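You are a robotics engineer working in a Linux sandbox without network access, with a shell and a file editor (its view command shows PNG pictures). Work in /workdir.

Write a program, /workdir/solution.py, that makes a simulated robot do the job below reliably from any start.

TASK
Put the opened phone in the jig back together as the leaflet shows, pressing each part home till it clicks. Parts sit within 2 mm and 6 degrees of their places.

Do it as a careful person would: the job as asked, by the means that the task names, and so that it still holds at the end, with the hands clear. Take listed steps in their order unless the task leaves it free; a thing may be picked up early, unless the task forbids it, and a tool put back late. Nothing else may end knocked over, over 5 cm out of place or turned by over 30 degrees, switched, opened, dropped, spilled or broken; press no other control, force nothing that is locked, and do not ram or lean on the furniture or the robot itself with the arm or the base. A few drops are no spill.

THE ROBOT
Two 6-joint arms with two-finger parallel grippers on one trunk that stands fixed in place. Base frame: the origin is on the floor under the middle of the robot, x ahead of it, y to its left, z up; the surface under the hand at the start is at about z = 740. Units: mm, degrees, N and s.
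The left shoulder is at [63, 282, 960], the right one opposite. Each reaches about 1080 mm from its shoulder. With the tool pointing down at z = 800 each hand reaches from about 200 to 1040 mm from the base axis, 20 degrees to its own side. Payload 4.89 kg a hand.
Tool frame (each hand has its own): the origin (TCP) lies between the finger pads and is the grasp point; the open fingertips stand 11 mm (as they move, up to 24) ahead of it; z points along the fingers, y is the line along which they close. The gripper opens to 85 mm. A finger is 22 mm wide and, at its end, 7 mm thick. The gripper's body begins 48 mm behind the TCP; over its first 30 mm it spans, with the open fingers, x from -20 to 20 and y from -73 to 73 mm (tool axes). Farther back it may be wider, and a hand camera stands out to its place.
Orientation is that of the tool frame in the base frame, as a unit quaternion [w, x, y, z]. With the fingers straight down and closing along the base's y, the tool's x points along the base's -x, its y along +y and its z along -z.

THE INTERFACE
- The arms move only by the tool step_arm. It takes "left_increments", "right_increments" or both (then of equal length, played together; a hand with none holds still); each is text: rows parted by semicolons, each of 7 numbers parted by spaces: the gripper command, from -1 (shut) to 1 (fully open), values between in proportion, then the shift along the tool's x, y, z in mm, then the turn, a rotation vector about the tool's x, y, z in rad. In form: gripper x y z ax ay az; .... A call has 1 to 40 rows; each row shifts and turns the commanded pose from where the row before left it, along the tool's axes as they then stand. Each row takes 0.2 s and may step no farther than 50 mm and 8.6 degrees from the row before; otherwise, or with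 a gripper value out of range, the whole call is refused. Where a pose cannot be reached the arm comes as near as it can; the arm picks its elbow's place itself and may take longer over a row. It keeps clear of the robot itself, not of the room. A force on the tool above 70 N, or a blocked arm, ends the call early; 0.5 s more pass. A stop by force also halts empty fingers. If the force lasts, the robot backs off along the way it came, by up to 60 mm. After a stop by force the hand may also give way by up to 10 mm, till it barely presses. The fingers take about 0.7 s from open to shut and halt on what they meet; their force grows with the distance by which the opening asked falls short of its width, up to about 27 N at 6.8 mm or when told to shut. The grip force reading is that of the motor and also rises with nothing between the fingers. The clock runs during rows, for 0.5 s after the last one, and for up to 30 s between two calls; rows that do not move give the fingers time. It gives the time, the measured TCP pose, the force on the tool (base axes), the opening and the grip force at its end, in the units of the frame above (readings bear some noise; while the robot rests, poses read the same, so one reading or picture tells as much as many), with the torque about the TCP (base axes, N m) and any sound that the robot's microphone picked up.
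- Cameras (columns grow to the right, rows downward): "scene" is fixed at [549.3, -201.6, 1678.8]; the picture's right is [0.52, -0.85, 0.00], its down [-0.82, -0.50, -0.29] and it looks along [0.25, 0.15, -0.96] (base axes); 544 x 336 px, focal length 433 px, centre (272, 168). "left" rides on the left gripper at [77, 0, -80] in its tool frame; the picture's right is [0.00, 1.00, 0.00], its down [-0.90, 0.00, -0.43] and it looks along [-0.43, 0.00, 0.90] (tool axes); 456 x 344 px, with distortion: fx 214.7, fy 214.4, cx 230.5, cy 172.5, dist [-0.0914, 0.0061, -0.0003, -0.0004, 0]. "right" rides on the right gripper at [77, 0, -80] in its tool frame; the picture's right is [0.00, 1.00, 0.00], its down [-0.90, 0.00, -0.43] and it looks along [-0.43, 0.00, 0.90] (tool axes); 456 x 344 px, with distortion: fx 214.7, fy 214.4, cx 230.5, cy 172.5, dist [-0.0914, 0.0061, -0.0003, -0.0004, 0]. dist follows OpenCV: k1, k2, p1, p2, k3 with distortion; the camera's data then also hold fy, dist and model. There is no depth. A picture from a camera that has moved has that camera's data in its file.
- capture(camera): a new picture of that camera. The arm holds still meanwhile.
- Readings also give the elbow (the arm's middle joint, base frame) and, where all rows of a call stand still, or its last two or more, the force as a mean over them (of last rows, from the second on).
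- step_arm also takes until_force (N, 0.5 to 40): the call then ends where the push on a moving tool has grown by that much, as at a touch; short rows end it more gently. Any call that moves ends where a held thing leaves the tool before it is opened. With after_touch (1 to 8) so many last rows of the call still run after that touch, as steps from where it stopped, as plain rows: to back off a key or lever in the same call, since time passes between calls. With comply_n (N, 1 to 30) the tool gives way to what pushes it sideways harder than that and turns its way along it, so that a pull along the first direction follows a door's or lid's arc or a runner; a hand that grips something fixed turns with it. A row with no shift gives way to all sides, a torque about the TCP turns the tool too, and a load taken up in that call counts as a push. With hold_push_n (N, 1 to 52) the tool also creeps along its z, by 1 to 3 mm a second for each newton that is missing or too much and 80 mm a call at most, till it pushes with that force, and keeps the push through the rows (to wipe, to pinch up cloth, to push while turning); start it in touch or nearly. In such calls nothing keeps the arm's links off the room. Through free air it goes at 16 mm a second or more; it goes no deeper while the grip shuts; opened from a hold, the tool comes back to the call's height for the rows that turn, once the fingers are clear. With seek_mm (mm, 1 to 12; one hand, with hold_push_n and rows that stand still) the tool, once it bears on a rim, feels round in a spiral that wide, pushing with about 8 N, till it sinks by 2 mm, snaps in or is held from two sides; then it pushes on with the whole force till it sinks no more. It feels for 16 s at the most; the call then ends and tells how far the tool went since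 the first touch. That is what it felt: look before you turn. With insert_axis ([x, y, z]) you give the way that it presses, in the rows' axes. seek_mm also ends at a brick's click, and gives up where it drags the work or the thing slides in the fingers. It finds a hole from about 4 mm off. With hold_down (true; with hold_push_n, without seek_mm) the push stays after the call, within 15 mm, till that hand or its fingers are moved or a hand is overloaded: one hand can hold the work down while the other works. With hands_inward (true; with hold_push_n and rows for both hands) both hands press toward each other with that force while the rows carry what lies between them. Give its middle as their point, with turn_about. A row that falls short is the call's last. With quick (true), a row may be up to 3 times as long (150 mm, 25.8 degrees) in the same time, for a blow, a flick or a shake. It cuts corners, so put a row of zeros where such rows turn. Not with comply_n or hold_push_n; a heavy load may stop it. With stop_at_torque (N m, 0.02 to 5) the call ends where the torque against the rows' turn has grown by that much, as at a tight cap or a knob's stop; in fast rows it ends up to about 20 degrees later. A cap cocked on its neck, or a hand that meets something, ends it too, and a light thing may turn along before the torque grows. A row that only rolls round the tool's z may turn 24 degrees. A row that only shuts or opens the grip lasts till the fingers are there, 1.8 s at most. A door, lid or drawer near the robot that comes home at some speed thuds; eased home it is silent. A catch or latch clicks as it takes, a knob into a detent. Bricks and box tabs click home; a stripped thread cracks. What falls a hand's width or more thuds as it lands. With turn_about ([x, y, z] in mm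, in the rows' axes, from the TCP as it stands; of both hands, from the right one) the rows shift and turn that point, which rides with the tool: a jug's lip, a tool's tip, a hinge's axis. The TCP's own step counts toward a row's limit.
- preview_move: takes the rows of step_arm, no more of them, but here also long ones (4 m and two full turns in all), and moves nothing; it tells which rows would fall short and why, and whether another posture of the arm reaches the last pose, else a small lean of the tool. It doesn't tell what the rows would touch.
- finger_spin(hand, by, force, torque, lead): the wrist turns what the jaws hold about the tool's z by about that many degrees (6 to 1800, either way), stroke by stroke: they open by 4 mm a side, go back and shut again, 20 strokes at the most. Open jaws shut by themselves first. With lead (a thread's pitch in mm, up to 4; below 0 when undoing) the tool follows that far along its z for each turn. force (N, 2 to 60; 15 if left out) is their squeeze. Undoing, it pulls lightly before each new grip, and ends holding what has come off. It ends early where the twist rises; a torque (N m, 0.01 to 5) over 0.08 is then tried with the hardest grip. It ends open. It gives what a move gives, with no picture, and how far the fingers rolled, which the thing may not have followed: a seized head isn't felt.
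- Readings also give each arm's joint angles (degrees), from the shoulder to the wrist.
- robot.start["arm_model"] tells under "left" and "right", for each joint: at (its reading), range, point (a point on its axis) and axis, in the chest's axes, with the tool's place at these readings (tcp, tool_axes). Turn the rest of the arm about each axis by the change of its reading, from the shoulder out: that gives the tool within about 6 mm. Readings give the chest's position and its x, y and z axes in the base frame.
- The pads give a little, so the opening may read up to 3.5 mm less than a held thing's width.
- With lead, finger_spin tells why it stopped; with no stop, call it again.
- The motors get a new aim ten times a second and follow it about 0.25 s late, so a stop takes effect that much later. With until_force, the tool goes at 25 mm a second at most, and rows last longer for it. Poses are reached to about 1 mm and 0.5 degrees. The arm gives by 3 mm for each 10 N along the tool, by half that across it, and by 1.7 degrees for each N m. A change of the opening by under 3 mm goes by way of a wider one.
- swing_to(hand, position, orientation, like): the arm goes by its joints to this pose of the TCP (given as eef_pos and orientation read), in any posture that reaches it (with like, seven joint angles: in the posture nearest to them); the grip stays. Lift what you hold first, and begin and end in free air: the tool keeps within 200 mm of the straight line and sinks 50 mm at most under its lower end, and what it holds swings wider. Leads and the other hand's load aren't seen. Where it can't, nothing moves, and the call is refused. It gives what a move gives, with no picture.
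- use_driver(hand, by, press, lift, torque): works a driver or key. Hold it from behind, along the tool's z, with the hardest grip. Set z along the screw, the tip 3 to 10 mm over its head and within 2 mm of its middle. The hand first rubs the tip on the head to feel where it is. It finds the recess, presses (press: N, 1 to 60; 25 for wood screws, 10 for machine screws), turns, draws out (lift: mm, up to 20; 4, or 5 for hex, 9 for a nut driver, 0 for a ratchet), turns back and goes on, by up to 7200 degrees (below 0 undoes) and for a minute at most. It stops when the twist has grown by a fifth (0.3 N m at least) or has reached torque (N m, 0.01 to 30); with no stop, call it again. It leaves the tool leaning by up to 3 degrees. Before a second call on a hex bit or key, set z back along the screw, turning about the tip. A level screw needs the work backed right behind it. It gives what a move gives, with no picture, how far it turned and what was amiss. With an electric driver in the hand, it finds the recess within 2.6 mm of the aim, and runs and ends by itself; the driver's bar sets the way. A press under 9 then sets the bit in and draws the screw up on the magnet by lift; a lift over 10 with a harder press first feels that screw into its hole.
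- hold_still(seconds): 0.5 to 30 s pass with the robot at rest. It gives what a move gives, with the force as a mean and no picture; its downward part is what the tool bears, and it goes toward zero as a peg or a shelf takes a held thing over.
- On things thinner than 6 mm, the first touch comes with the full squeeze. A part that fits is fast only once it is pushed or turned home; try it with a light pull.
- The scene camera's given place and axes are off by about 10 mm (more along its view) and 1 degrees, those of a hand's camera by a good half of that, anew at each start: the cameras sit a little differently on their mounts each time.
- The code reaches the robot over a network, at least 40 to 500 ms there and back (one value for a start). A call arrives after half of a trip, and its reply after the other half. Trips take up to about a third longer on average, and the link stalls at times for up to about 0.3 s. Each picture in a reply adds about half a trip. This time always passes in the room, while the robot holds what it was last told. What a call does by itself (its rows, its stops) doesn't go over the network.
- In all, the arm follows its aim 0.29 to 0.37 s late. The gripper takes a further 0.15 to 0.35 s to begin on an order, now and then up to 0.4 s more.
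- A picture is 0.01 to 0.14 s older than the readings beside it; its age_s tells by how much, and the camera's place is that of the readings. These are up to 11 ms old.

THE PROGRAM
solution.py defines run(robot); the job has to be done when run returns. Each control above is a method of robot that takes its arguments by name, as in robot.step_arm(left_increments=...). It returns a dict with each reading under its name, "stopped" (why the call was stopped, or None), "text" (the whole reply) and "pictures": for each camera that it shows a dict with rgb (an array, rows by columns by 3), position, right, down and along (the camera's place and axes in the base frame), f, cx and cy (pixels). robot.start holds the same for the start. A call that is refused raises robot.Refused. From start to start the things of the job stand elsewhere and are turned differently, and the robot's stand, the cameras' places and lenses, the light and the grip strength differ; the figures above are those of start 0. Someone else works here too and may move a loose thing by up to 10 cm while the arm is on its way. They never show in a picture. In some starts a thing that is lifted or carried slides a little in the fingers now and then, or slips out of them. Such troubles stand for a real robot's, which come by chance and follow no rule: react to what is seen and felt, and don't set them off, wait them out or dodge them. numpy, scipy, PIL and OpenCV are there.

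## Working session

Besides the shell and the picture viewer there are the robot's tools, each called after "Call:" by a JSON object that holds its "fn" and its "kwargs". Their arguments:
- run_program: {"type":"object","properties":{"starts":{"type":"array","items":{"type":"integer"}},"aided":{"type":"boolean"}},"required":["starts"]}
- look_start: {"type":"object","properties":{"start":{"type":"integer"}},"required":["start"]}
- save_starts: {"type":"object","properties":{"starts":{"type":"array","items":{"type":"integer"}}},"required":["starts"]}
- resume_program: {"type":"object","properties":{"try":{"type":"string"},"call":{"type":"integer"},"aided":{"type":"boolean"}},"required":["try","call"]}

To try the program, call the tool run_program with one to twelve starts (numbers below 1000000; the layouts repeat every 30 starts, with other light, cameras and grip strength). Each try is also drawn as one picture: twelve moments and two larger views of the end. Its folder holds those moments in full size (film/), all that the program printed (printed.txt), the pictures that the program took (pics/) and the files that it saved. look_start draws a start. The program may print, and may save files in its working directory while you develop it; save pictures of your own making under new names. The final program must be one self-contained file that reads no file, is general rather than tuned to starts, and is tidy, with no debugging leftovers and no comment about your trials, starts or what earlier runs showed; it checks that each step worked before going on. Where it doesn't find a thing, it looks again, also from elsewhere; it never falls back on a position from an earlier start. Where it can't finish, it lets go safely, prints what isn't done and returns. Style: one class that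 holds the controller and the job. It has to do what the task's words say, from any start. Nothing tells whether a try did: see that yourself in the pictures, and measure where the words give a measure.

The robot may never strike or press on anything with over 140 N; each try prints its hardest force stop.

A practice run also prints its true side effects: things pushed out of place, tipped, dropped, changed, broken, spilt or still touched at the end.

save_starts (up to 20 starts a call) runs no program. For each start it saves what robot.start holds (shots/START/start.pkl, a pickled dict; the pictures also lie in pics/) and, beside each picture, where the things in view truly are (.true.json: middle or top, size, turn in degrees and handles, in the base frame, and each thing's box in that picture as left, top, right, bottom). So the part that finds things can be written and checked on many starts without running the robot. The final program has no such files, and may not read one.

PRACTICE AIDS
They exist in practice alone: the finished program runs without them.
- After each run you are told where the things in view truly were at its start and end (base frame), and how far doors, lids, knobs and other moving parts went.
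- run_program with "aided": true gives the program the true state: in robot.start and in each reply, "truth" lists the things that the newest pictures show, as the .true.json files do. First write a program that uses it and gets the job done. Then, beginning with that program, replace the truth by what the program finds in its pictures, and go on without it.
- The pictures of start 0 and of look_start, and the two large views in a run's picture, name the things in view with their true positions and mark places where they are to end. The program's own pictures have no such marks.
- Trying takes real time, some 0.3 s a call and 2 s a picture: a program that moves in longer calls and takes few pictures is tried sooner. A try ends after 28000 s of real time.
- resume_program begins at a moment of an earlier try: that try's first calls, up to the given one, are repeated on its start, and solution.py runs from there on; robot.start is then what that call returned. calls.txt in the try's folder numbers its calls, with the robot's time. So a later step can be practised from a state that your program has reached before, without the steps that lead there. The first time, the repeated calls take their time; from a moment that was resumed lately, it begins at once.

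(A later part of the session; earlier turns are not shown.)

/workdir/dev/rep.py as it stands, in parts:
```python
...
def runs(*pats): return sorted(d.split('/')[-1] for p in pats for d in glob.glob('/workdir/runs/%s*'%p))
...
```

```bash
cd /workdir && cat dev/hooks.py dev/x10.py dev/cfg.py dev/sum3.py dev/blk.sh dev/build.sh dev/vl.py dev/ed.py; ls runs | tail -30
```

```text
import pickle
np.set_printoptions(suppress=True, precision=2, linewidth=200)
TRUE = {'port board':'green port board','main board':'blue main board','small can':'small shield can','large can':'large shield can','camera cover':'grey camera cover','loudspeaker':'black loudspeaker','battery':'orange-tipped battery','back cover':'teal back cover'}
class Logged(PhoneAssembly):
    count=0; truth={}; tag='start'; nsound=0
    def picture(self):
        robot=self.robot; outer=self
        class Spy:
            def capture(s,**k):
                r=robot.capture(**k); outer.truth={t['name']:t for t in r.get('truth',[])}; return r
        self.robot=Spy(); v=super().picture(); self.robot=robot
        import inspect as I
        who=[f.function for f in I.stack()[1:4] if f.function not in('look','note')][0]
        self.count+=1; name='v%03d_%s_%s'%(self.count,who,self.tag.replace(' ','_'))
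        d=dict(vars(v)); d['image']=v.image.astype(np.uint8); d.update(truth=self.truth,handset=self.handset,held=self.held and vars(self.held),seated=dict(self.seated),arm=self.hand,time=self.reply['time_s'])
        pickle.dump(d,open(name+'.pkl','wb')); return v
    def assemble(self,part):
        self.tag=part.name; print('==',part.name,'t',self.reply['time_s'],'v',self.count); return super().assemble(part)
    def send(self,*a,**k):
        r=super().send(*a,**k)
        if len(self.sounds)>self.nsound: print('   HEARD',self.sounds[self.nsound:],'t',self.reply['time_s']); self.nsound=len(self.sounds)
        if r and ('until_force' not in k or 'left the tool' in self.reply['stopped']): print('   STOPPED',self.reply['stopped'])
        return r
    def rel(self,T,ref): q=inv(ref)@T; return np.r_[q[:3,3],yaw_of(q)]
    def true(self,name,ref):
        t=self.truth.get(TRUE.get(name,name))
        if not t: return 'true -'
        return 'true %s tilt %s z %s'%(self.rel(at(*t['centre'],t['yaw']),ref)[[0,1,3]],t['tilt'],np.array(t['foot_top_z'])-753)
    def tips(self,name):
        P={p.name:p for p in PARTS}[name]; s=self.seat(P); T=self.pose()
        low=carry(T,[(x,0,-fingertip(self.reading('opening'))) for x in(-11,11)])[:,2].min()-self.handset[2,3]
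        return '%s low %.1f op %.1f/%.1f'%(self.rel(T@self.held.pose,s) if self.held else self.rel(T,s)[:2],low,self.reading('opening'),self.reading('grasp_force'))
    def note(self,what,*a):
        P={p.name:p for p in PARTS}
        if what=='calibrated': print(what,self.hand,a[0][:3],np.degrees(a[0][3:6]),'sd %.2f'%a[1],a[2],a[3],'handset',self.rel(self.handset,at(742.67,-49.71,753,-45)),'t',self.reply['time_s'])
        elif what=='measured': print('  measured m%.2f q%.2f'%a[1:3],'tilt %.0f g%d'%(np.degrees(np.arccos(min(1,a[3][2,2]))),a[5]),self.rel(a[3],self.handset),self.true(a[0],a[3]))
        elif what=='examined': print('  examined m%.2f L%.2f'%a[1:3],'tilt %.0f'%np.degrees(np.arccos(min(1,a[3][2,2]))),self.rel(a[3],self.handset),self.true(a[0],a[3]))
        elif what=='changed': print('  changed %.2f'%a[1],self.rel(a[2],self.handset)[:3])
        elif what in('stirring','stirred','turned'): print('  '+what,a[0],self.rel(self.pose(),self.handset),'f',self.reading('ft_force'),self.reading('joint angles') if what=='turned' else '')
        elif what=='inspected': print('  inspected m%.2f q%.2f'%a[1:3],self.rel(a[3],self.seat(P[a[0]]))[[0,1,3]],self.true(a[0],self.seat(P[a[0]])))
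        elif what=='gripped':
            self.picture(); w=a[1]; print('  gripped',w.hand,w.width,'yaw %.0f lean %.0f'%(yaw_of(self.pose()),np.degrees(np.arccos(w.grip[2,2]))),a[2][:3],'op',self.reading('opening'),self.reading('grasp_force'),self.true(a[0],self.pose()@self.held.pose))
        elif what=='over':
            self.picture(); print('  over',self.tips(a[0]),self.true(a[0],self.pose()@self.held.pose))
        elif what in('touched','releasing','released','pressed','squared','sliding','slid'): print('  '+what,self.tips(a[0]),'f',self.reading('ft_force'))
        elif what in('lost','missed'):
            print('  '+what.upper()+' at',self.rel(self.pose(),self.handset),self.reading('opening'),self.reading('grasp_force')); self.picture(); print('     ',self.true(a[0],self.handset))
        else: print('  '+what,*a)
    def survey(self,parts,places,*a):
        super().survey(parts,places,*a)
        if parts: print('  survey',len(parts),len(places),'t',self.reply['time_s'])
def guarded(f):
    def run(robot):
        import traceback,sys
        try: f(robot)
        except Exception: traceback.print_exc(file=sys.stdout)
        print('\n'*3000+'end')
    return run
run=guarded(lambda robot:Logged(robot).run())
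class Y(Logged):
    """flip every part once (FLIPS), or drop it once on its way"""
    rng=None; dropping=False; done=(); skip=(); flips=False
    def send(self,steps,openings=None,**k):
        if self.dropping and len(steps)>=3 and norm(steps[0][:2])>8:
            self.dropping=False; i=int(self.rng.integers(0,len(steps))); a=self.asked[self.hand]
            steps=(list(steps)+[np.zeros(6)]*3)[:i+3]; print('  DROP %d'%i)
            super().send(steps,[a]*i+[a+10]*3); self.fingers(a); return True
        return super().send(steps,openings,**k)
    def put(self,part):
        if part.name not in self.done and part.name in DROPS: self.done+=(part.name,); self.dropping=True
        try: return super().put(part)
        finally: self.dropping=False
    def assemble(self,part):
        if part.name in self.skip: return
        try: super().assemble(part)
        except RuntimeError as e:
            print('  GAVE UP',e); self.let_go()
            self.seated[part.name]=inv(self.handset)@self.seat(part)
            while self.clicks()-self.sounds.count('pop')<len(self.seated): self.sounds.append('snap'); self.nsound+=1
            if part.name=='main board': self.skip+=tuple(p.name for p in PARTS if p.base)
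    def find(self,part):
        pose=super().find(part)
        if self.flips and part.name not in self.done and pose is not None:
            self.done+=(part.name,); print('  DROP flip'); return pose@FLIP
        return pose
def run(robot):
    j=Y(robot); j.rng=np.random.default_rng(int(abs(robot.start['left_eef_pos'][0])*10)+SEED); j.flips=FLIPS; j.skip=SKIP; j.run()
run=guarded(run)
ATTEMPTS=10
SEED=0; FLIPS=False; SKIP=(); DROPS=('port board','main board','camera cover','loudspeaker','battery','back cover')
"""drop runs: one line per part"""
import sys,re,glob
D={}
for d in sorted(sum((glob.glob('/workdir/runs/%s*'%a) for a in sys.argv[1].split(',')),[])):
    txt='\n'.join(l.rstrip() for l in open(d+'/printed.txt') if l.strip()); blocks=re.split(r'\n(?===)',txt)
    if 'Traceback' in txt: print(d,txt[txt.index('Traceback'):][-500:])
    for b in blocks[1:]:
        ls=b.split('\n'); name=ls[0][3:].split(' t ')[0]; o=[]; first=None; began=False
        for l in ls[1:]:
            l=l.strip(); w=l.split()[0]; N=[[float(x) for x in g.split()] for g in re.findall(r'\[([-\d\. e+]*)\]',l)]; t=re.findall(r'tilt (\d+)',l)
            if w=='DROP' or 'FAIL' in b or 'GAVE' in b or 'examined' in b: began=True
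            if not began and w!='GAVE': continue
            if w=='true':
                s='(%.0f,%.0f,%.0f t%s z%.0f)'%(*N[0],t[0],N[1][0]) if N else '(?)'
                if s!=first: o.append(s)
                first=s
            elif w=='inspected': o.append('i')
            elif w=='HEARD': o.append(l[7:l.index(']')].replace("'",'').replace('snap','*'))
            elif w=='slid': o.append('S')
            elif w=='pressed': o.append('P')
            elif w=='measured': o.append('m' if sum(map(float,re.findall(r'[mq](-?\d\.\d+)',l)))>1.22 else '.')
            elif w=='examined':
                m,L=[float(x) for x in re.findall(r'[mL](-?\d\.\d+)',l)]
                if t[1:] and ('t%s '%t[1]) not in (first or ''): first='(t%s z%.0f)'%(t[1],N[2][0]); o.append(first)
                o.append(('D' if m>1.05 else 'd') if L==-1 else 'E' if L>0.3 and m+0.6*L>1.45 else 'e')
            elif w=='changed': o.append('c')
            elif w=='stirred': o.append('STIR')
            elif w=='MISSED': o.append('x')
            elif w=='gripped': o.append('G')
            elif w=='blocked': o.append('B')
            elif w=='survey': o.append('/')
            elif w=='over': o.append('>' + (t[-1] if t and int(t[-1])>4 else ''))
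            elif w=='GAVE': o.append(' FAIL '+l.split()[-1])
            elif w in('STOPPED','Not','turned'): o.append(w)
            elif w=='done': o.append(' OFF' if 'False' in l else ' ok')
        D.setdefault(name,[]).append('  %-3s'%d.split('start')[-1]+''.join(o).replace('ccc','c'))
n=f=0
for k,v in D.items():
    n+=len(v); f+=sum('FAIL' in x or 'OFF' in x for x in v)
    if len(sys.argv)<3 or k in sys.argv[2:] or sys.argv[2]=='bad':
        print(k); print('\n'.join(x for x in v if len(sys.argv)<3 or sys.argv[2]!='bad' or not x.endswith(' ok')))
print(f,'of',n)
awk -v p="== $2" 'index($0,"== ")==1{f=(index($0,p)==1)} f&&NF' /workdir/runs/$1/printed.txt | sed -n '/DROP/,$p' | grep -v "^  survey\|^  LOST" | tr -s ' ' | cut -c1-150 | head -${3:-14}
cat /workdir/src/[a-d]_*.py "$@" > /workdir/solution.py
"""best logged view of a lost part:  vl.py run:part ..."""
exec(open('/workdir/dev/rep.py').read())
ims=[]
for a in sys.argv[2:]:
    run,name=a.split(':'); fs=sorted(glob.glob('/workdir/runs/%s/v*_%s.pkl'%(run,name.replace(' ','_'))))
    fs=fs[[i for i,f in enumerate(fs) if '_assemble_' in f][0]:]; vs=[loadf(f) for f in fs]
    best=None
    for v in vs:
        T=truepose(v,name)
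        if T is None or not in_sight(v,T[:3,3],6): continue
        d=norm(v.camera[:3,3]-T[:3,3])**2/(v.camera[2,3]-T[2,3])
        if best is None or d<best[0]: best=d,v,T
    if best is None: print(a,'none'); continue
    d,v,T=best; h=int(max(22,1.5*P[name].radius*215/d)); u,w=project(v,T[:3,3])
    im=cv2.resize(cv2.getRectSubPix(v.image,(2*h,2*h),(round(u)+.5,round(w)+.5)),(300,300),interpolation=cv2.INTER_CUBIC)[...,::-1]
    im=np.ascontiguousarray((255*(np.clip(im,0,255)/255.)**0.85).astype(np.uint8)); cv2.putText(im,'%s %s t%d d%d'%(run[9:],name,tr(v,name)['tilt'],d),(2,12),0,0.45,(0,255,255),1); ims.append(im)
cols=int(sys.argv[1])
while len(ims)%cols: ims.append(ims[0]*0)
cv2.imwrite('/workdir/tmp/a.png',np.vstack([np.hstack(ims[i:i+cols]) for i in range(0,len(ims),cols)]))
import sys
class Ed:
    def __init__(s,f): s.f='/workdir/'+f; s.t=open(s.f).read()
    def sub(s,a,b):
        assert s.t.count(a)==1,(s.t.count(a),a); s.t=s.t.replace(a,b)
    def between(s,a,b,new):
        i=s.t.index(a); j=s.t.index(b,i); s.t=s.t[:i]+new+s.t[j:]
    def save(s): open(s.f,'w').write(s.t)
025_start11
025_start12
025_start17
025_start2
025_start3
025_start4
025_start6
025_start7
025_start9
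026_start30
026_start31
026_start32
026_start33
026_start34
026_start37
027_start1
027_start2
027_start3
028_start10
028_start11
028_start12
028_start13
028_start14
028_start15
028_start4
028_start5
028_start6
028_start7
028_start8
028_start9
```

View /workdir/start0/pics/000_scene.png

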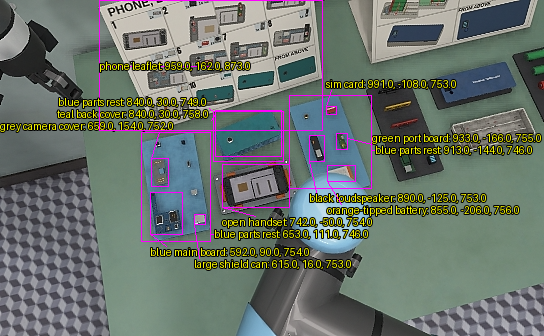

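```bash
cd /workdir && python3 dev/sum3.py 028 bad | cut -c1-420; cat dev/rep.py
```

```text
/workdir/runs/028_start7 tion.py", line 1116, in send
    r=super().send(*a,**k)
  File "solution.py", line 552, in send
    self.reply = self.listen(self.robot.step_arm(**increments, **options))
                             ~~~~~~~~~~~~~~~~~~~^^^^^^^^^^^^^^^^^^^^^^^^^
           ~~~~~~~~~~~~^^
Refused: row 1 steps farther than a row can; nothing moved
end
small camera
  10 
  11 
  12 
  13 
  14 
  15 
  4  
  5  
  6  
  7  
  8  
  9  
earpiece
  10 
  11 
  12 
  13 
  14 
  15 
  4  
  6  
  7  
  8  
  9  
port board
  12 mG(206,9,-165 t174 z-10)ceDBx(206,9,-166 t174 z-10)eceDGx(206,10,-165 t174 z-10)eceDSTIR(t171 z-10)eceDGSTOPPEDx(201,12,-172 t172 z-10)(t174 z-10)eceDGx(201,15,-171 t174 z-10)eceDSTIReceDGSTOPPEDxecedGxecedee/eee/eeeSTIR FAIL home
  14 mG(112,-17,4 t0 z-13)cEGxEBxESTIREGx(112,-17,4 t0 z-6)EBx(112,-18,3 t0 z-13)ESTIREGxEBxESTIR FAIL home
  4  mG(192,27,-8 t65 z-8)ceDGx(192,26,-8 t67 z-8)eceDGx(194,26,-10 t50 z-8)ecESTIR(t0 z-8)EBx(192,27,-10 t0 z-8)EBxESTIREBxEBxESTIR FAIL home
coin motor
  10 
  11 
  12 
  13 
  14 
  15 
  4  
  5  
  6  
  7  
  8  
  9  
main board

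small can
  10 .(t50 z-8)e.e.e/.e.e.e/.e.e.eeDx(-128,-13,11 t50 z-8).Ex.ESTIR.(t40 z-8)EBx(-126,-14,11 t40 z-8)ExESTIR(t41 z-8)Ex(-128,-13,-5 t41 z-8)ExESTIR(t40 z-8)Ex(-126,-11,13 t40 z-8) FAIL home
  11 
  12 
  13 .(t180 z-8)e.e.e/.e.e.e/.e.e.eeDBx(-149,-17,130 t180 z-8)eceDGxeceDSTIReceDGxeceDpopSTOPPEDGxecedee/eee/eeeSTIRecedee/eee/eeeSTIRecedee/eee/eeeSTIRecedee/eee/eeeSTIRecedee/eee/eeeSTIR FAIL home
  15 
  4  
  5  
  6  .(t180 z-13)e.e.e/.e.e.e/.e.e.eedSTIR.e/.e.e.e/.e.e.eedSTIR.e/.e.e.e/.e.e.eedSTIR.e/.e.e.e/.e.e.eedSTIR.e/.e.e.e/.e.e.eedSTIR.e/.e.e.e/.e.e.eedSTIR.e/.e.e.e/.e.e.eedSTIR.e/.e.e.e/.e.e.eedSTIR.e/.e.e.e/.e.e.eedSTIR.e/.e.e.e/.e.e.eedSTIR FAIL home
  7  
  8  
  9  
large can
  10 
  12 
  13 
  14 
  15 
  4  
  5  
  6  .(t6 z-2)emGx(-163,-104,-1 t66 z-8)ecedee/eee/eeeSTIRecedee/eee/eeeSTIR(t65 z-8)ecedee/eee/eeeSTIRecedee/eee/eeeSTIRecedee/eee/eeeSTIRecedee/eee/eeeSTIRecedee/eee/eeeSTIRecedee/eee/eeeSTIRecedee/eee/eeeSTIR FAIL home
  7  .(t180 z-8)e.e.e/.e.e.e/.e.e.eeDBx(-179,-85,-6 t180 z-8)ecedee/eee/eeeSTIReceDGxeceDGxecedee/eee/eeeSTIRecedee/eee/eee
  8  
  9  
large camera
  10 
  12 
  13 
  14 
  15 
  4  
  5  
  6  
  8  
  9  
sim card
  10 
  11 
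  12 
  13 
  14 
  15 
  4  
  5  
  6  
  8  
  9  
camera cover
  10 mG(-49,-4,3 t0 z3)cEiSiSiSi*Spopi OFFPPPPPPPPPPPPPP FAIL again
loudspeaker

battery
  10 
  13 mG(115,-48,-80 t0 z-13)cEGxEG>popi*Pi okPPP*P
  14 
  4  
  6  
  8  
back cover
  10 mG(-1,10,-1 t3 z2)cEG>iPPPSiPP*Ppopi ok*Ppop*PpopPPPPPP*PpopPPPPPPPPPP FAIL again
  13 //m(t7 z-4)EG(1,42,-0 t20 z-13)cEBxEBxESTIR(t19 z-12)EBx(0,42,-0 t19 z-12)EBxESTIREBx(0,42,-0 t19 z-13)EBxESTIR FAIL home
  14 mG(8,84,2 t21 z-13)cEBxEBxESTIREBxEBxESTIREBxEBxESTIR FAIL home
  6  //m(t9 z-5)EG(5,42,-5 t19 z-13)cEGx(6,41,-3 t20 z-13)EBxESTIR(t19 z-12)EGx(5,42,-1 t21 z-13)EBxESTIR(t19 z-12)EBx(5,42,-1 t19 z-12)EBx(4,43,-1 t21 z-13)ESTIR FAIL home
  8  mG(-10,88,3 t23 z-13)cEBxEBxESTIREBxEBxESTIREGx(-9,89,3 t23 z-13)ESTOPPEDGx(-10,85,3 t22 z-13)ESTIR FAIL home
  9  mG(7,87,-1 t21 z-13)cEBxEBxESTIREBxEBxESTIREBx(8,89,0 t21 z-13)EBxESTIR FAIL home
14 of 150
"""offline replay helpers"""
import sys,glob,pickle,re
exec(''.join(open(f).read() for f in sorted(glob.glob('/workdir/src/[a-d]_*.py'))))
np.set_printoptions(suppress=True,precision=2,linewidth=190)
TRUE = {'port board':'green port board','main board':'blue main board','small can':'small shield can','large can':'large shield can','camera cover':'grey camera cover','loudspeaker':'black loudspeaker','battery':'orange-tipped battery','back cover':'teal back cover'}
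P={p.name:p for p in PARTS}
def loadf(f):
    v=Record(**pickle.load(open(f,'rb'))); v.image=v.image.astype(np.float32); v.file=f; return v
def load(run,n): return loadf(glob.glob('/workdir/runs/%s/v%03d_*.pkl'%(run,n))[0])
def views(run,who,name): return [loadf(f) for f in sorted(glob.glob('/workdir/runs/%s/v*_%s_%s.pkl'%(run,who,name.replace(' ','_'))))]
def tr(v,name): return v.truth.get(TRUE.get(name,name))
def truepose(v,name,z=None):
    t=tr(v,name); return t and at(t['centre'][0],t['centre'][1],t['foot_top_z'][1] if z is None else z,t['yaw'])
def rel(T,ref): q=inv(ref)@T; return np.r_[q[:3,3],yaw_of(q)]
def runs(*pats): return sorted(d.split('/')[-1] for p in pats for d in glob.glob('/workdir/runs/%s*'%p))
def patchshare(vs,part,ground,pose):
    E=edges_of(part.drawing,ground); T=[trace(v,E,pose,0.8) for v in vs]; out=[]
    for k in np.unique(E.patch):
        m=E.patch==k; out.append('%d:%.0f/%.0f'%(k,sum((t.weight*(t.found&(abs(t.offset)<.45)))[m].sum() for t in T),sum((t.weight*t.usable)[m].sum() for t in T)))
    return ' '.join(out)
def overlay(v,part,ground,pose,half=60,sc=5,gain=1):
    E=edges_of(part.drawing,ground); t=trace(v,E,pose,1.3)
    u,w=np.round(project(v,pose[:3,3])); im=cv2.getRectSubPix(v.image,(2*half,2*half),(u+.5,w+.5))
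    im=np.ascontiguousarray(np.clip(gain*cv2.resize(im,None,fx=sc,fy=sc,interpolation=cv2.INTER_CUBIC),0,255)[...,::-1].astype(np.uint8))
    px=(project(v,carry(pose,E.points+(t.offset*t.found)[:,None]*E.normals))-(u-half+1,w-half+1)+.5)*sc
    for p,f,us,o in zip(px,t.found,t.usable,t.offset):
        if us: cv2.circle(im,tuple(map(int,p)),1,(0,255,0) if f and abs(o)<.45 else (0,255,255) if f else (0,0,255),-1)
    return im
```

```bash
cd /workdir && for s in 6 8 9 13 14; do echo "--- $s"; sh dev/blk.sh 028_start$s "back cover" 22; done
```

```text
--- 6
 DROP 2
 true [ 5.25 41.7 -4.89] tilt 19 z [-13. 16.]
 changed 2.39 [ -9. 42. -10.]
 changed 0.49 [109.5 21. -10. ]
 changed 0.19 [ -0. 162. -10.]
 examined m1.32 L0.86 tilt 19 [ 5.5 42.85 2.68 -4.97] true [-0.17 -0.8 -0.22] tilt 19 z [-13. 16.]
 gripped right 68 yaw -50 lean 20 [ 1.84 -0.16 5.44] op 65.2 1.1 true [ 0.67 -1.42 2.02] tilt 20 z [-12. 16.]
 MISSED at [ 8.49 48.64 28.77 -5. ] 64.7 0.1
 true [ 5.96 41. -2.89] tilt 20 z [-13. 17.]
 examined m1.16 L0.67 tilt 17 [ 6.28 45.71 1.86 1.3 ] true [-0.4 -4.47 -4.15] tilt 20 z [-13. 17.]
 blocked back cover [ 4.63 -1.61 12.21]
 MISSED at [10.25 52.81 36.77 1.21] 74.6 0.0
 true [ 5.96 41. -2.89] tilt 20 z [-13. 17.]
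 examined m1.33 L0.87 tilt 20 [ 6.15 42.25 2.9 -3.75] true [-0.13 -0.78 0.61] tilt 20 z [-13. 17.]
 stirring 3 [ 6.1 41. 31.37 104.03] f [0.5, 1.0, 1.4] 
 stirred 3 [ -0.47 39.93 31.27 104.03] f [-0.7, 0.1, 2.4] 
 examined m1.23 L0.85 tilt 19 [ 4.3 41.98 3.05 -3.81] true [-0.46 0.12 -0.28] tilt 19 z [-12. 16.]
 gripped right 68 yaw -49 lean 20 [ 2.16 -0.41 5.35] op 64.6 2.0 true [0.14 1.18 2.87] tilt 19 z [-12. 16.]
 MISSED at [ 8.7 48. 29.07 -3.91] 64.5 0.1
 true [ 4.54 42.41 -0.89] tilt 21 z [-13. 16.]
 examined m1.19 L0.74 tilt 18 [ 4.85 46.27 1.6 2.57] true [-0.44 -3.41 -3.25] tilt 21 z [-13. 16.]
 blocked back cover [ 5.16 -1.45 13.8 ]
--- 8
 DROP 0
 true [-10.03 88.27 3.15] tilt 23 z [-13. 23.]
 changed 1.21 [ 7.5 64.5 -10. ]
 changed 0.19 [-112.5 55.5 -10. ]
 changed 0.07 [-45. -43.5 4. ]
 examined m1.40 L0.86 tilt 23 [-9.85 88.29 5.73 1.9 ] true [-0.13 -0.41 0.28] tilt 23 z [-13. 23.]
 blocked back cover [ 1.64 -0.13 5.22]
 MISSED at [-5.2 80.08 33.29 1.45] 74.4 0.0
 true [-10.03 88.27 3.15] tilt 23 z [-13. 23.]
 examined m1.44 L0.89 tilt 23 [-9.93 88.2 5.38 1.81] true [-0.06 -0.2 0.41] tilt 23 z [-13. 23.]
 blocked back cover [ 3.47 -1.26 8.32]
 MISSED at [ -12.48 79. 37.39 -178.47] 74.5 0.0
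 true [-10.03 88.27 3.15] tilt 23 z [-13. 23.]
 examined m1.42 L0.89 tilt 23 [-9.88 88.24 5.61 1.73] true [-0.1 -0.32 0.42] tilt 23 z [-13. 23.]
 stirring 3 [ -9.89 88.69 31.89 105.82] f [-0.4, 0.0, 0.8] 
 stirred 3 [-18.23 86.41 32.29 105.82] f [-0.2, 0.6, 0.5] 
 examined m1.41 L0.90 tilt 23 [-9.94 88.13 5.52 1.77] true [-0.05 -0.19 0.41] tilt 23 z [-13. 23.]
 blocked back cover [ 3.43 0.55 10. ]
 MISSED at [-3.99 78.88 36.09 1.66] 74.5 0.0
 true [-10.03 88.27 3.15] tilt 23 z [-13. 23.]
 examined m1.42 L0.90 tilt 23 [-9.9 88.14 5.58 1.84] true [-0.09 -0.22 0.34] tilt 23 z [-13. 23.]
 blocked back cover [ 3.42 -1.1 9.21]
--- 9
 DROP 0
 true [ 6.91 87.15 -0.87] tilt 21 z [-13. 16.]
 changed 1.52 [ 6. 67.5 -10. ]
 changed 0.18 [126. 76.5 -10. ]
 changed 0.18 [-114. 76.5 -10. ]
 examined m1.35 L0.89 tilt 21 [ 7.58 86.82 2.72 -0.82] true [-0.66 -0.44 -0.2 ] tilt 21 z [-13. 16.]
 blocked back cover [ 3.16 -0.94 10.66]
 MISSED at [ 4.39 78.37 35.1 179.09] 74.4 0.1
 true [ 6.91 87.15 -0.87] tilt 21 z [-13. 16.]
 examined m1.34 L0.87 tilt 21 [ 7.6 86.5 2.64 -0.87] true [-0.68 -0.14 -0.23] tilt 21 z [-13. 16.]
 blocked back cover [ 3.94 0.79 11.25]
 MISSED at [10.68 78.6 36.4 -0.55] 74.2 0.0
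 true [ 6.91 87.15 -0.87] tilt 21 z [-13. 16.]
 examined m1.38 L0.87 tilt 21 [ 7.5 86.61 2.41 -0.78] true [-0.59 -0.16 -0.21] tilt 21 z [-13. 16.]
 stirring 3 [ 7.97 86.51 30.8 104.56] f [0.7, -0.8, 1.6] 
 stirred 3 [ 0.34 84.66 31.2 104.56] f [0.2, -0.7, 0.4] 
 examined m1.38 L0.87 tilt 21 [ 7.38 86.59 2.38 -0.8 ] true [-0.47 -0.11 -0.22] tilt 21 z [-13. 16.]
 blocked back cover [ 4.69 -1.94 10.21]
 MISSED at [ 2.97 78.93 35.5 179.23] 74.0 0.0
 true [ 6.91 87.15 -0.87] tilt 21 z [-13. 16.]
 examined m1.37 L0.88 tilt 21 [ 7.48 86.48 2.46 -0.88] true [-0.56 -0.05 -0.18] tilt 21 z [-13. 16.]
 blocked back cover [ 3.68 1.03 11.3 ]
--- 13
 DROP 2
 true [ 1.04 42.28 -0. ] tilt 20 z [-13. 15.]
 changed 2.22 [-15. 37.5 -10. ]
 changed 0.49 [105. 28.5 -10. ]
 changed 0.18 [-126. 84. -10.]
 examined m1.17 L0.72 tilt 17 [ 0.45 45.89 1.36 4.63] true [ 0.35 -3.29 -4.28] tilt 20 z [-13. 15.]
 blocked back cover [ 5.11 -1.71 13.52]
 MISSED at [ 4.65 53.38 37.37 4.54] 74.2 0.1
 true [ 1.04 42.28 -0. ] tilt 20 z [-13. 15.]
 examined m1.16 L0.69 tilt 17 [ 0.28 45.83 1.17 4.23] true [ 0.53 -3.3 -4.01] tilt 20 z [-13. 15.]
 blocked back cover [ 5.63 -1.54 13.46]
 MISSED at [ 3.94 52.11 37.77 4.54] 74.3 0.1
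 true [ 1.04 42.28 -0. ] tilt 20 z [-13. 15.]
 examined m1.16 L0.68 tilt 17 [ 0.4 45.9 1.43 4.38] true [ 0.41 -3.28 -4.09] tilt 20 z [-13. 15.]
 stirring 3 [ 0.12 46.03 28.77 104.33] f [1.2, -0.2, 0.7] 
 stirred 3 [ -3.77 44.97 29.07 104.33] f [-0.7, 1.0, 2.5] 
 examined m1.16 L0.65 tilt 16 [-0.24 45.22 1.56 4.37] true [ 0.34 -3.31 -4.12] tilt 19 z [-12. 15.]
 blocked back cover [4.81 0.33 9.99]
 MISSED at [ -29.79 49.78 34.57 -175.93] 74.5 0.1
 true [ 0.33 41.57 -0. ] tilt 19 z [-12. 15.]
 examined m1.19 L0.65 tilt 15 [-0.26 45.27 1.4 4.41] true [ 0.35 -3.42 -4.15] tilt 19 z [-12. 15.]
 blocked back cover [ 3.5 0.19 10.76]
--- 14
 DROP 0
 true [ 8.25 84.36 2.03] tilt 21 z [-13. 20.]
 changed 1.22 [ 16.5 63. -10. ]
 changed 0.26 [-103.5 72. -10. ]
 changed 0.12 [135. 84. -10.]
 examined m1.34 L0.84 tilt 20 [ 8.57 83.6 4.06 1.25] true [-0.24 0.23 0.04] tilt 21 z [-13. 20.]
 blocked back cover [ 3.81 0.9 10.57]
 MISSED at [13.14 75.52 37.02 1.07] 74.7 0.0
 true [ 8.25 84.36 2.03] tilt 21 z [-13. 20.]
 examined m1.33 L0.86 tilt 20 [ 8.54 83.51 4.01 1.2 ] true [-0.21 0.32 0.1 ] tilt 21 z [-13. 20.]
 blocked back cover [ 4.47 -0.9 10.3 ]
 MISSED at [ 5.99 75.17 36.62 -178.75] 74.6 0.0
 true [ 8.25 84.36 2.03] tilt 21 z [-13. 20.]
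 examined m1.29 L0.86 tilt 21 [ 8.75 83.45 4.07 1.13] true [-0.42 0.35 0.11] tilt 21 z [-13. 20.]
 stirring 3 [ 9.03 83.02 31.12 104.62] f [-0.1, 0.8, 1.1] 
 stirred 3 [ 1.18 79.97 31.32 104.62] f [-0.3, 0.2, -0.5] 
 examined m1.35 L0.87 tilt 20 [ 8.44 83.39 3.9 1.29] true [-0.11 0.47 0.03] tilt 21 z [-13. 20.]
 blocked back cover [ 4.01 1.03 10.63]
 MISSED at [13.14 75.95 37.62 1. ] 74.4 0.0
 true [ 8.25 84.36 2.03] tilt 21 z [-13. 20.]
 examined m1.34 L0.86 tilt 21 [ 8.54 83.19 3.79 1.25] true [-0.21 0.69 0.02] tilt 21 z [-13. 20.]
 blocked back cover [ 4.79 -1.71 10.49]
```

```bash
cd /workdir && python3 dev/vl.py 4 "028_start6:back cover" "028_start8:back cover" "028_start9:back cover" "028_start14:back cover" "028_start4:port board" "028_start12:port board" "028_start14:port board" "028_start10:small can" "028_start13:small can" "028_start6:large can" "028_start7:large can" "028_start10:camera cover" 2>&1 | tail -5
```

```text
(no output)
```

View /workdir/tmp/a.png

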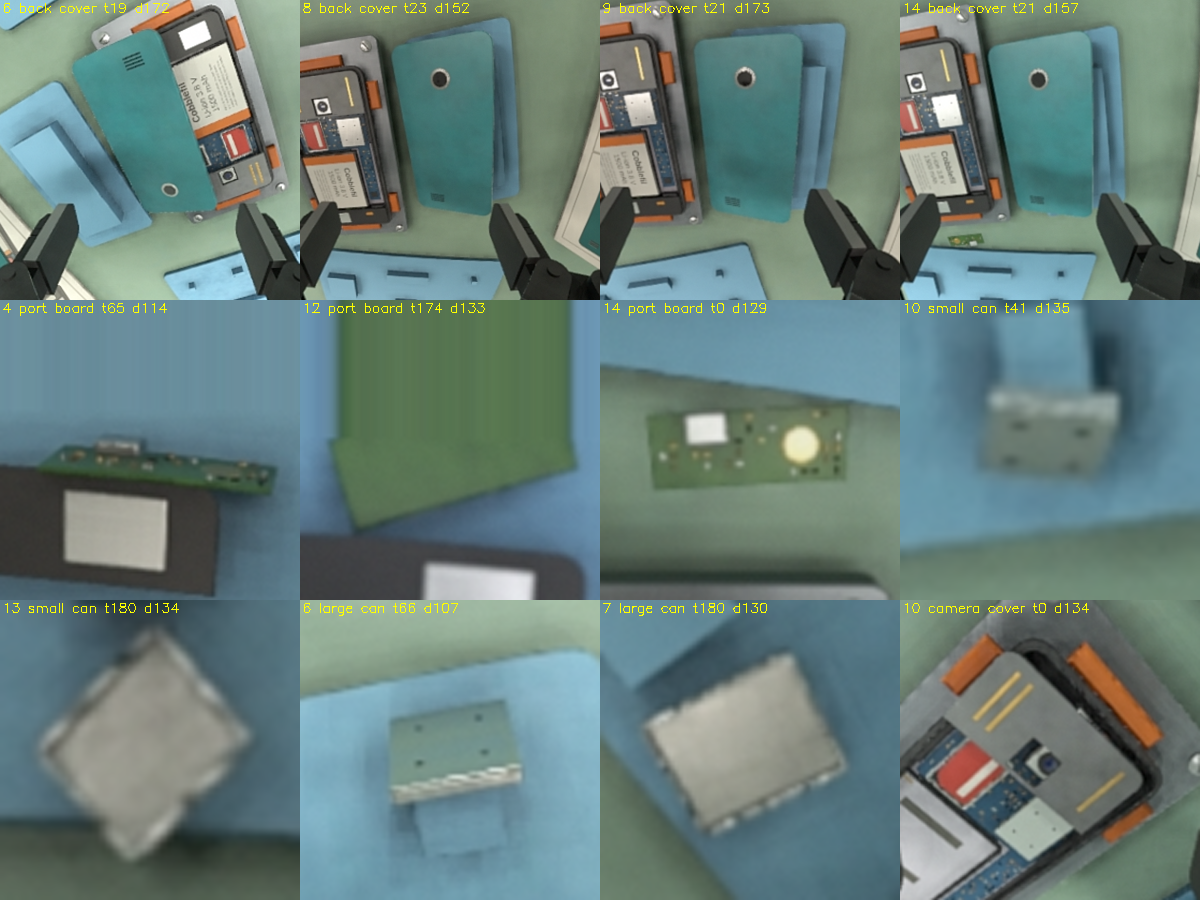

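```bash
cd /workdir && ls runs | sed 's/_start.*//' | sort | uniq -c | tr '\n' ' '; echo; for d in runs/02[0-8]*; do awk -v d=$d 'index($0,"== ")==1{p=$2" "$3; drop=0} /DROP/{drop=1} /left the tool/{ if(!drop) print d, p, $0}' $d/printed.txt; done | cut -c1-160
```

```text
      1 003       1 004       1 005       1 006       1 007       1 008       1 009       1 010       1 011       1 012       1 013       3 014       1 015       1 016       1 017       1 018       1 019       5 020       8 021       6 022      12 023       8 024      10 025       6 026       3 027      12 028 
runs/020_start4 battery t    STOPPED stopped in row 19 (right hand): the held thing left the tool; the commanded pose is now the measured one
runs/021_start5     STOPPED stopped in row 3 (right hand): the held thing left the tool; the commanded pose is now the measured one
runs/021_start5     STOPPED stopped in row 2 (right hand): the held thing left the tool; the commanded pose is now the measured one
runs/022_start9 main board    STOPPED stopped in row 7 (right hand): the held thing left the tool; the commanded pose is now the measured one
runs/023_start19 loudspeaker t    STOPPED stopped in row 3 (right hand): the held thing left the tool; the commanded pose is now the measured one
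runs/023_start22 main board    STOPPED stopped in row 12 (right hand): the held thing left the tool; the commanded pose is now the measured one
runs/024_start0 battery t    STOPPED stopped in row 5 (left hand): the held thing left the tool; the commanded pose is now the measured one
runs/028_start11 large camera    STOPPED stopped in row 9 (right hand): the held thing left the tool; the commanded pose is now the measured one
runs/028_start13 small can    STOPPED stopped in row 2 (right hand): the held thing left the tool; the commanded pose is now the measured one
runs/028_start5 earpiece t    STOPPED stopped in row 4 (right hand): the held thing left the tool; the commanded pose is now the measured one
```

```bash
cd /workdir && python3 dev/sum3.py 028 "port board" "main board" "camera cover" "loudspeaker" "battery" "back cover" | cut -c1-220 | grep -v FAIL
```

```text
/workdir/runs/028_start7 tion.py", line 1116, in send
    r=super().send(*a,**k)
  File "solution.py", line 552, in send
    self.reply = self.listen(self.robot.step_arm(**increments, **options))
                             ~~~~~~~~~~~~~~~~~~~^^^^^^^^^^^^^^^^^^^^^^^^^
           ~~~~~~~~~~~~^^
Refused: row 1 steps farther than a row can; nothing moved
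end
port board
  10 mG(197,-30,-5 t34 z-8)cEBx(t33 z-8)EBx(197,-30,-6 t33 z-8)ESTIR(t0 z-8)EG>i*Pi ok
  11 mG(226,-11,177 t163 z-10)ceDGturnedc(t0 z-13)ESTOPPEDGx(-4,-125,-38 t0 z-13)EG>i*Si ok
  12 mG(206,9,-165 t174 z-10)ceDBx(206,9,-166 t174 z-10)eceDGx(206,10,-165 t174 z-10)eceDSTIR(t171 z-10)eceDGSTOPPEDx(201,12,-172 t172 z-10)(t174 z-10)eceDGx(201,15,-171 t174 z-10)eceDSTIReceDGSTOPPEDxecedGxecedee/eee/ee
  13 mG(61,-8,-0 t20 z0)cEiSi*Pi ok
  15 mG(206,-33,-11 t0 z-8)cEBxEG>i*Pi ok
  5  mG(121,-9,-7 t0 z-13)cEG>i*Pi ok
  6  mG(142,-18,-2 t0 z2)cEG(58,-8,0 t1 z9)c(t0 z1)E*Gx(58,-8,1 t2 z5)i ok
  7  mG(95,5,-0 t0 z-13)cEBxEBxESTIREG>i*Pi ok
  8  mG(57,-8,-3 t0 z1)cEi*Pi ok
  9  mG(202,-15,1 t0 z-8)cEG>i*Pi ok
main board
  10 mG(-82,-21,47 t9 z-8)cEG>i*Pi ok
  11 mG(-181,-133,94 t0 z0)cEG>i*Pi ok
  12 mG(-101,-44,54 t5 z-16)cEG>i*Pi ok
  13 mG(-102,-17,38 t8 z-13)cEG>i*Pi ok
  14 mG(-101,-58,66 t5 z-16)cEG>i*Pi ok
  15 mG(-28,-13,14 t0 z4)cEG>i*Pi ok
  4  mG(-156,-20,41 t17 z-14)cEG>i*Pi ok
  5  mG(-33,-14,16 t0 z4)cEG>i*Pi ok
  6  mG(-139,-22,67 t7 z-16)cEBxEG>i*Pi ok
  7  mG(-188,-38,83 t14 z-8)cEG>i*Pi ok
  8  mG(-101,-17,28 t10 z-13)cEG>i*Pi ok
  9  mG(-28,-2,8 t0 z4)cEG>i*Pi ok
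camera cover
  11 mG(-124,-25,-3 t17 z-10)cEG>i*Pi ok
  12 mG(-154,-13,12 t9 z-13)cEG>i*Pi ok
  13 mG(-102,6,-10 t14 z-14)cEG>i*Pi ok
  14 mG(-195,-25,10 t0 z-8)cEG>i*Pi ok
  15 mG(-97,-3,0 t26 z-14)cEGx(-95,-2,0 t29 z-14)EGx(-94,-1,0 t30 z-7)(t24 z-14)ESTIR(t23 z-14)EG>i*Pi ok
  4  mG(-117,22,-4 t0 z-13)cedee//eSTIRecEG>i*Pi ok
  5  m(t0 z-3)EG(-185,-25,11 t9 z-8)cEG>i*Pi ok
  6  mG(-73,3,-6 t19 z-4)cEG>i*Pi ok
  8  mG(-90,1,27 t21 z-15)cEG>i*Pi ok
  9  mG(-114,27,-6 t0 z-13)cEG>i*Pi ok
loudspeaker
  10 m(t0 z-8)EG>i*Pi ok
  11 mG(158,-1,-8 t0 z-8)cEG>i*Pi ok
  12 mG(141,16,-2 t0 z-13)cEG>i*Pi ok
  13 mG(52,-0,9 t6 z1)cEiSiSiSi*Si ok
  14 mG(83,0,0 t16 z-4)cEG>i*Pi ok
  15 mG(124,-4,-166 t180 z-13)ceDGturnedceDGturnedc(t0 z-13)EG>i*Pi ok
  4  mBx(175,55,-37 t0 z-2)EG(126,30,-23 t0 z-13)cEG>i*Pi ok
  5  mG(154,3,-4 t27 z-8)cEGSTOPPEDx(161,3,-3 t0 z-2)EG>i*Pi ok
  6  mG(102,-4,-173 t180 z-13)ceDSTOPPEDGturnedceDGturnedc(t0 z-13)EG>i*Pi ok
  8  mG(102,4,-8 t0 z-13)cEBxEBxESTIREG>i*Pi ok
  9  mG(99,-5,1 t0 z-13)cEG>i*Pi ok
battery
  10 
  11 mG(32,-13,10 t2 z4)cEG>i*Pi ok
  12 mG(139,-39,108 t8 z-13)cEG>i*Pi ok
  13 mG(115,-48,-80 t0 z-13)cEGxEG>popi*Pi okPPP*P
  14 
  15 mG(38,-18,-24 t3 z4)cEG>i*Pi ok
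  4  
  5  mG(104,-45,87 t17 z-13)cEGSTOPPED(49,-20,29 t4 z4)cEG>i*Pi ok
  6  
  8  
  9  mG(96,-45,-55 t20 z-13)cEG>i*Pi ok
back cover
  11 mG(-4,13,0 t4 z1)cEG>i*Pi ok
  12 mG(-17,57,3 t16 z-13)cEG>i*Pi ok
  15 mG(25,79,-2 t9 z-3)cEG>i*Pi ok
  4  mG(-9,104,2 t20 z-13)cEG>i*Pi ok
  5  mG(-0,30,2 t10 z-3)cEG>i*Pi ok
14 of 150
```

```bash
cd /workdir && sh dev/blk.sh 028_start10 "camera cover" 34; echo; sh dev/blk.sh 028_start13 "battery" 40; echo;  sh dev/blk.sh 028_start13 "loudspeaker" 30; tail -5 runs/028_start7/calls.txt | cut -c1-250
```

```text
 DROP 4
 true [-48.63 -4.27 3.14] tilt 0 z [3. 7.]
 changed 2.10 [-48. -4.5 -3. ]
 changed 0.46 [-55.5 54. -10. ]
 changed 0.30 [ 0. 30. -10.]
 examined m1.45 L0.87 tilt 0 [-48.65 -4.14 6.58 2.65] true [ 0.03 -0.13 0.49] tilt 0 z [3. 7.]
 inspected m0.39 q0.87 [ 3.35 -4.17 2.78] true [ 3.27 -4.17 3.14] tilt 0 z [3. 7.]
 sliding [ 4.19 -4.8 ] low 6.1 op 0.0/23.0 f [0.4, -0.2, 0.4]
 slid [ 1.07 -1.13] low 6.0 op 0.0/27.0 f [0.1, 0.4, 1.0]
 inspected m0.42 q0.89 [ 1.47 -2.97 1.68] true [ 1.86 -2.76 2.14] tilt 4 z [1. 8.]
 sliding [ 1.93 -4.1 ] low 6.2 op 0.0/26.7 f [0.1, -0.6, -0.1]
 slid [ 0.23 -1.7 ] low 5.9 op 0.0/22.7 f [-0.2, -1.2, 2.4]
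 inspected m0.43 q0.93 [ 0.46 -2.86 0.44] true [ 0.44 -2.76 0.14] tilt 4 z [1. 8.]
 sliding [ 1.43 -3.61] low 6.0 op 0.0/26.3 f [1.2, -0.8, 0.8]
 slid [ 0.86 -0.21] low 5.3 op 0.0/22.6 f [-0.7, -0.5, 4.3]
 inspected m0.41 q0.91 [ 0.62 -2.22 0.84] true [ 1.15 -2.05 1.14] tilt 1 z [3. 7.]
 sliding [ 1.08 -1.98] low 6.4 op 0.0/22.4 f [-0.7, 0.1, 0.4]
 HEARD ['snap'] t 1675.3
 slid [ 0.44 -0.5 ] low 5.3 op 0.0/23.3 f [-1.5, -3.1, 4.3]
 HEARD ['pop'] t 1676.5
 inspected m0.39 q0.87 [ 0.65 -2.24 0.54] true [ 1.15 -2.05 0.14] tilt 1 z [3. 7.]
 done camera cover False
 pressed [-0.55 -0.36] low 5.1 op 0.0/23.2 f [-1.8, -1.3, 8.3]
 pressed [ 1.38 16.48] low 4.9 op 0.0/26.8 f [-1.8, -0.2, 7.9]
 pressed [ 0.55 -16.83] low 5.7 op 0.0/23.4 f [-2.9, -1.2, 7.8]
 pressed [ 0.41 -0.33] low 1.9 op 0.0/23.1 f [-2.8, -1.7, 7.6]
 pressed [ 0.47 -0.54] low 5.9 op 0.0/23.0 f [-2.8, -0.5, 8.7]
 pressed [ 0.33 -0.65] low 3.0 op 0.0/23.2 f [-2.4, -1.1, 8.8]
 pressed [0.81 0.98] low 5.7 op 0.0/23.2 f [-3.6, -1.4, 8.4]
 pressed [-24.35 0.66] low 2.9 op 0.0/23.2 f [-1.8, -1.7, 8.2]
 pressed [-19.22 12.34] low 2.8 op 0.0/22.9 f [-1.3, -1.4, 7.7]
 pressed [ 0.27 -3.74] low 2.5 op 0.0/23.4 f [-2.4, -1.3, 7.6]
 pressed [-0.69 1.18] low 2.7 op 0.0/26.6 f [0.1, 0.8, 5.1]
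 pressed [-0.31 -8.09] low 0.3 op 0.0/23.1 f [-2.3, -0.9, 7.8]

 DROP 11
 true [114.88 -47.53 -80. ] tilt 0 z [-13. -8.]
 changed 2.51 [111. -52.5 -10. ]
 changed 0.84 [189. -97.5 -10. ]
 changed 0.32 [223.5 -49.5 -10. ]
 examined m1.62 L0.87 tilt 1 [114.32 -46.65 -7.98 -79.75] true [ 0.95 0.39 -0.25] tilt 0 z [-13. -8.]
 gripped right 44.0 yaw 56 lean 20 [2.53 0.03 5.8 ] op 40.8 0.6 true [ 0.95 0.69 -0.52] tilt 0 z [-13. -8.]
 MISSED at [112.54 -44.91 25.77 100.34] 40.3 0.1
 true [114.88 -47.53 -80. ] tilt 0 z [-13. -8.]
 examined m1.63 L0.86 tilt 0 [114.4 -46.87 -7.52 -79.72] true [ 0.74 0.35 -0.29] tilt 0 z [-13. -8.]
 gripped right 52.0 yaw -35 lean 20 [-0.02 -0.54 -0.21] op 51.8 10.8 true [ 0.19 0.37 -0.26] tilt 0 z [-13. -8.]
 over [ 0.57 -0.91 9.09 0.15] low 9.4 op 51.8/10.9 true [-0.44 0.63 -0.15] tilt 0 z [ 9. 15.]
 HEARD ['pop'] t 3193.0
 touched [0.51 0.79 5.81 0.14] low 6.1 op 51.8/10.7 f [0.3, 0.3, 1.2]
 releasing [0.3 0.43 6.31 0.14] low 6.6 op 51.8/11.3 f [0.1, 0.3, -1.0]
 inspected m0.67 q1.00 [-0.36 -0.47 -0.2 ] true [ 0.13 -0.28 -0. ] tilt 0 z [1. 6.]
 HEARD ['snap'] t 3206.8
 pressed [-0.93 0.5 ] low 4.8 op 0.0/26.2 f [0.0, 0.0, 0.8]
 inspected m0.68 q1.00 [ 0.01 -0.15 -0.23] true [ 0.13 -0.28 -0. ] tilt 0 z [0. 5.]
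 done battery True
 pressed [-1.43 2.69] low 4.7 op 0.0/25.7 f [-2.1, -0.4, 7.5]
 pressed [-13.87 0.29] low 4.5 op 0.0/25.5 f [-2.1, -1.7, 8.0]
 pressed [14.76 0.5 ] low 4.8 op 0.0/25.5 f [-3.1, -1.2, 8.4]
 HEARD ['snap'] t 3241.2
 pressed [0.71 0.54] low 5.7 op 0.0/25.7 f [-0.4, 0.5, -0.6]

 DROP 2
 true [51.95 -0.15 9. ] tilt 6 z [1. 9.]
 changed 2.02 [ 49.5 6. -10. ]
 changed 0.30 [ 64.5 -46.5 4. ]
 changed 0.28 [ 57. 61.5 -10. ]
 examined m1.38 L0.99 tilt 4 [52.08 0.38 6.7 8.62] true [-0.11 -0.59 0.25] tilt 6 z [1. 9.]
 inspected m0.62 q1.00 [-5.61 -0.01 9.05] true [-5.65 -0.45 9. ] tilt 6 z [1. 9.]
 sliding [-5.65 -0.03] low 6.2 op 0.0/25.7 f [-0.3, 1.0, 0.9]
 slid [0.22 0.19] low 5.6 op 0.0/29.2 f [0.6, -0.4, 0.9]
 inspected m0.69 q1.00 [-3.8 0.5 6.92] true [-3.53 0.26 6. ] tilt 5 z [2. 7.]
 sliding [-4.17 1.32] low 6.1 op 0.0/28.7 f [0.3, 0.3, 0.8]
 slid [0.08 0.33] low 5.2 op 0.0/29.3 f [-0.1, 0.2, 2.1]
 inspected m0.72 q1.00 [-2.94 0.21 6.11] true [-2.82 -0.45 6. ] tilt 5 z [2. 7.]
 sliding [-2.47 -0.8 ] low 5.8 op 0.0/28.8 f [0.3, 0.3, 1.1]
 slid [-0.35 -0.52] low 5.5 op 0.0/28.7 f [0.9, 1.4, 4.1]
 inspected m0.68 q1.00 [-2.22 -0.41 4.53] true [-2.12 0.26 4. ] tilt 4 z [2. 7.]
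 sliding [-2.4 0.26] low 5.6 op 0.0/28.6 f [-0.7, 0.2, 0.2]
 HEARD ['snap'] t 3058.0
 slid [-0.14 0.96] low 5.2 op 0.0/25.8 f [0.6, -1.0, 4.0]
 inspected m0.76 q1.00 [-0.51 -0. 2.98] true [ 0. -0.45 3. ] tilt 1 z [2. 6.]
 done loudspeaker True
1049 2175.4 s step_arm
1050 2175.5 s capture
1051 2178.2 s step_arm
1052 2178.3 s capture
1053 2190.9 s step_arm
```

```bash
cd /workdir && cat > tmp/t.py <<'EOF'
exec(open('/workdir/dev/rep.py').read())
import collections
D=collections.defaultdict(list)
for r in runs('028','023'):
    txt=open('/workdir/runs/%s/printed.txt'%r).read()
    for b in txt.split('== ')[1:]:
        name=b.split(' t ')[0]; m=re.search(r'measured m\S+ q\S+ tilt \d+ g\d \[([^\]]*)\]',b)
        if m: D[name].append([float(x) for x in m.group(1).split()][:2])
for k,v in D.items():
    v=np.array(v); print(k,v.min(0).round(),v.max(0).round(), np.median(v,0).round())
print(D['main board']); print(D['battery'])
EOF
python3 tmp/t.py
```

```text
small camera [-226.   19.] [-145.  146.] [-181.   80.]
earpiece [-203.  -34.] [-134.   92.] [-175.   28.]
port board [207. -41.] [248.  81.] [229.  -2.]
coin motor [138.  41.] [198. 159.] [170.  81.]
main board [-273. -138.] [-188.   -8.] [-227.  -75.]
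small can [-199. -101.] [-124.   24.] [-165.  -38.]
large can [-223. -141.] [258.  67.] [-146.  -92.]
large camera [-283.   19.] [-202.  151.] [-235.   83.]
sim card [198.  40.] [258. 162.] [232.  78.]
camera cover [-265.  -47.] [-201.   85.] [-238.   16.]
loudspeaker [131. -39.] [188.  77.] [166.  -2.]
battery [ 161. -121.] [226.  -4.] [204. -90.]
back cover [-57.  98.] [ 42. 160.] [  2. 117.]
[[-234.9, -38.85], [-210.99, -119.79], [-205.76, -116.36], [-203.97, -67.22], [-268.03, -10.0], [-198.71, -74.8], [-229.73, -80.86], [-192.58, -83.79], [-246.1, -99.62], [-255.24, -74.43], [-271.67, -50.17], [-210.28, -7.63], [-195.12, -55.25], [-187.85, -138.33], [-220.78, -112.54], [-234.84, -39.35], [-210.97, -119.7], [-205.59, -116.48], [-267.61, -28.67], [-224.97, -128.33], [-242.64, -44.08], [-251.42, -75.82], [-273.0, -56.9], [-263.62, -8.33]]
[[215.98, -89.61], [176.55, -92.86], [212.58, -116.95], [182.15, -3.98], [207.74, -111.52], [213.96, -48.13], [197.42, -37.97], [206.62, -73.48], [204.21, -120.71], [192.98, -91.88], [217.16, -77.03], [212.8, -28.2], [160.52, -106.15], [194.89, -89.52], [217.36, -57.77], [216.11, -89.71], [179.25, -76.94], [212.72, -116.84], [196.97, -37.06], [189.99, -82.15], [176.51, -104.39], [179.55, -52.03], [225.99, -100.38]]
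```

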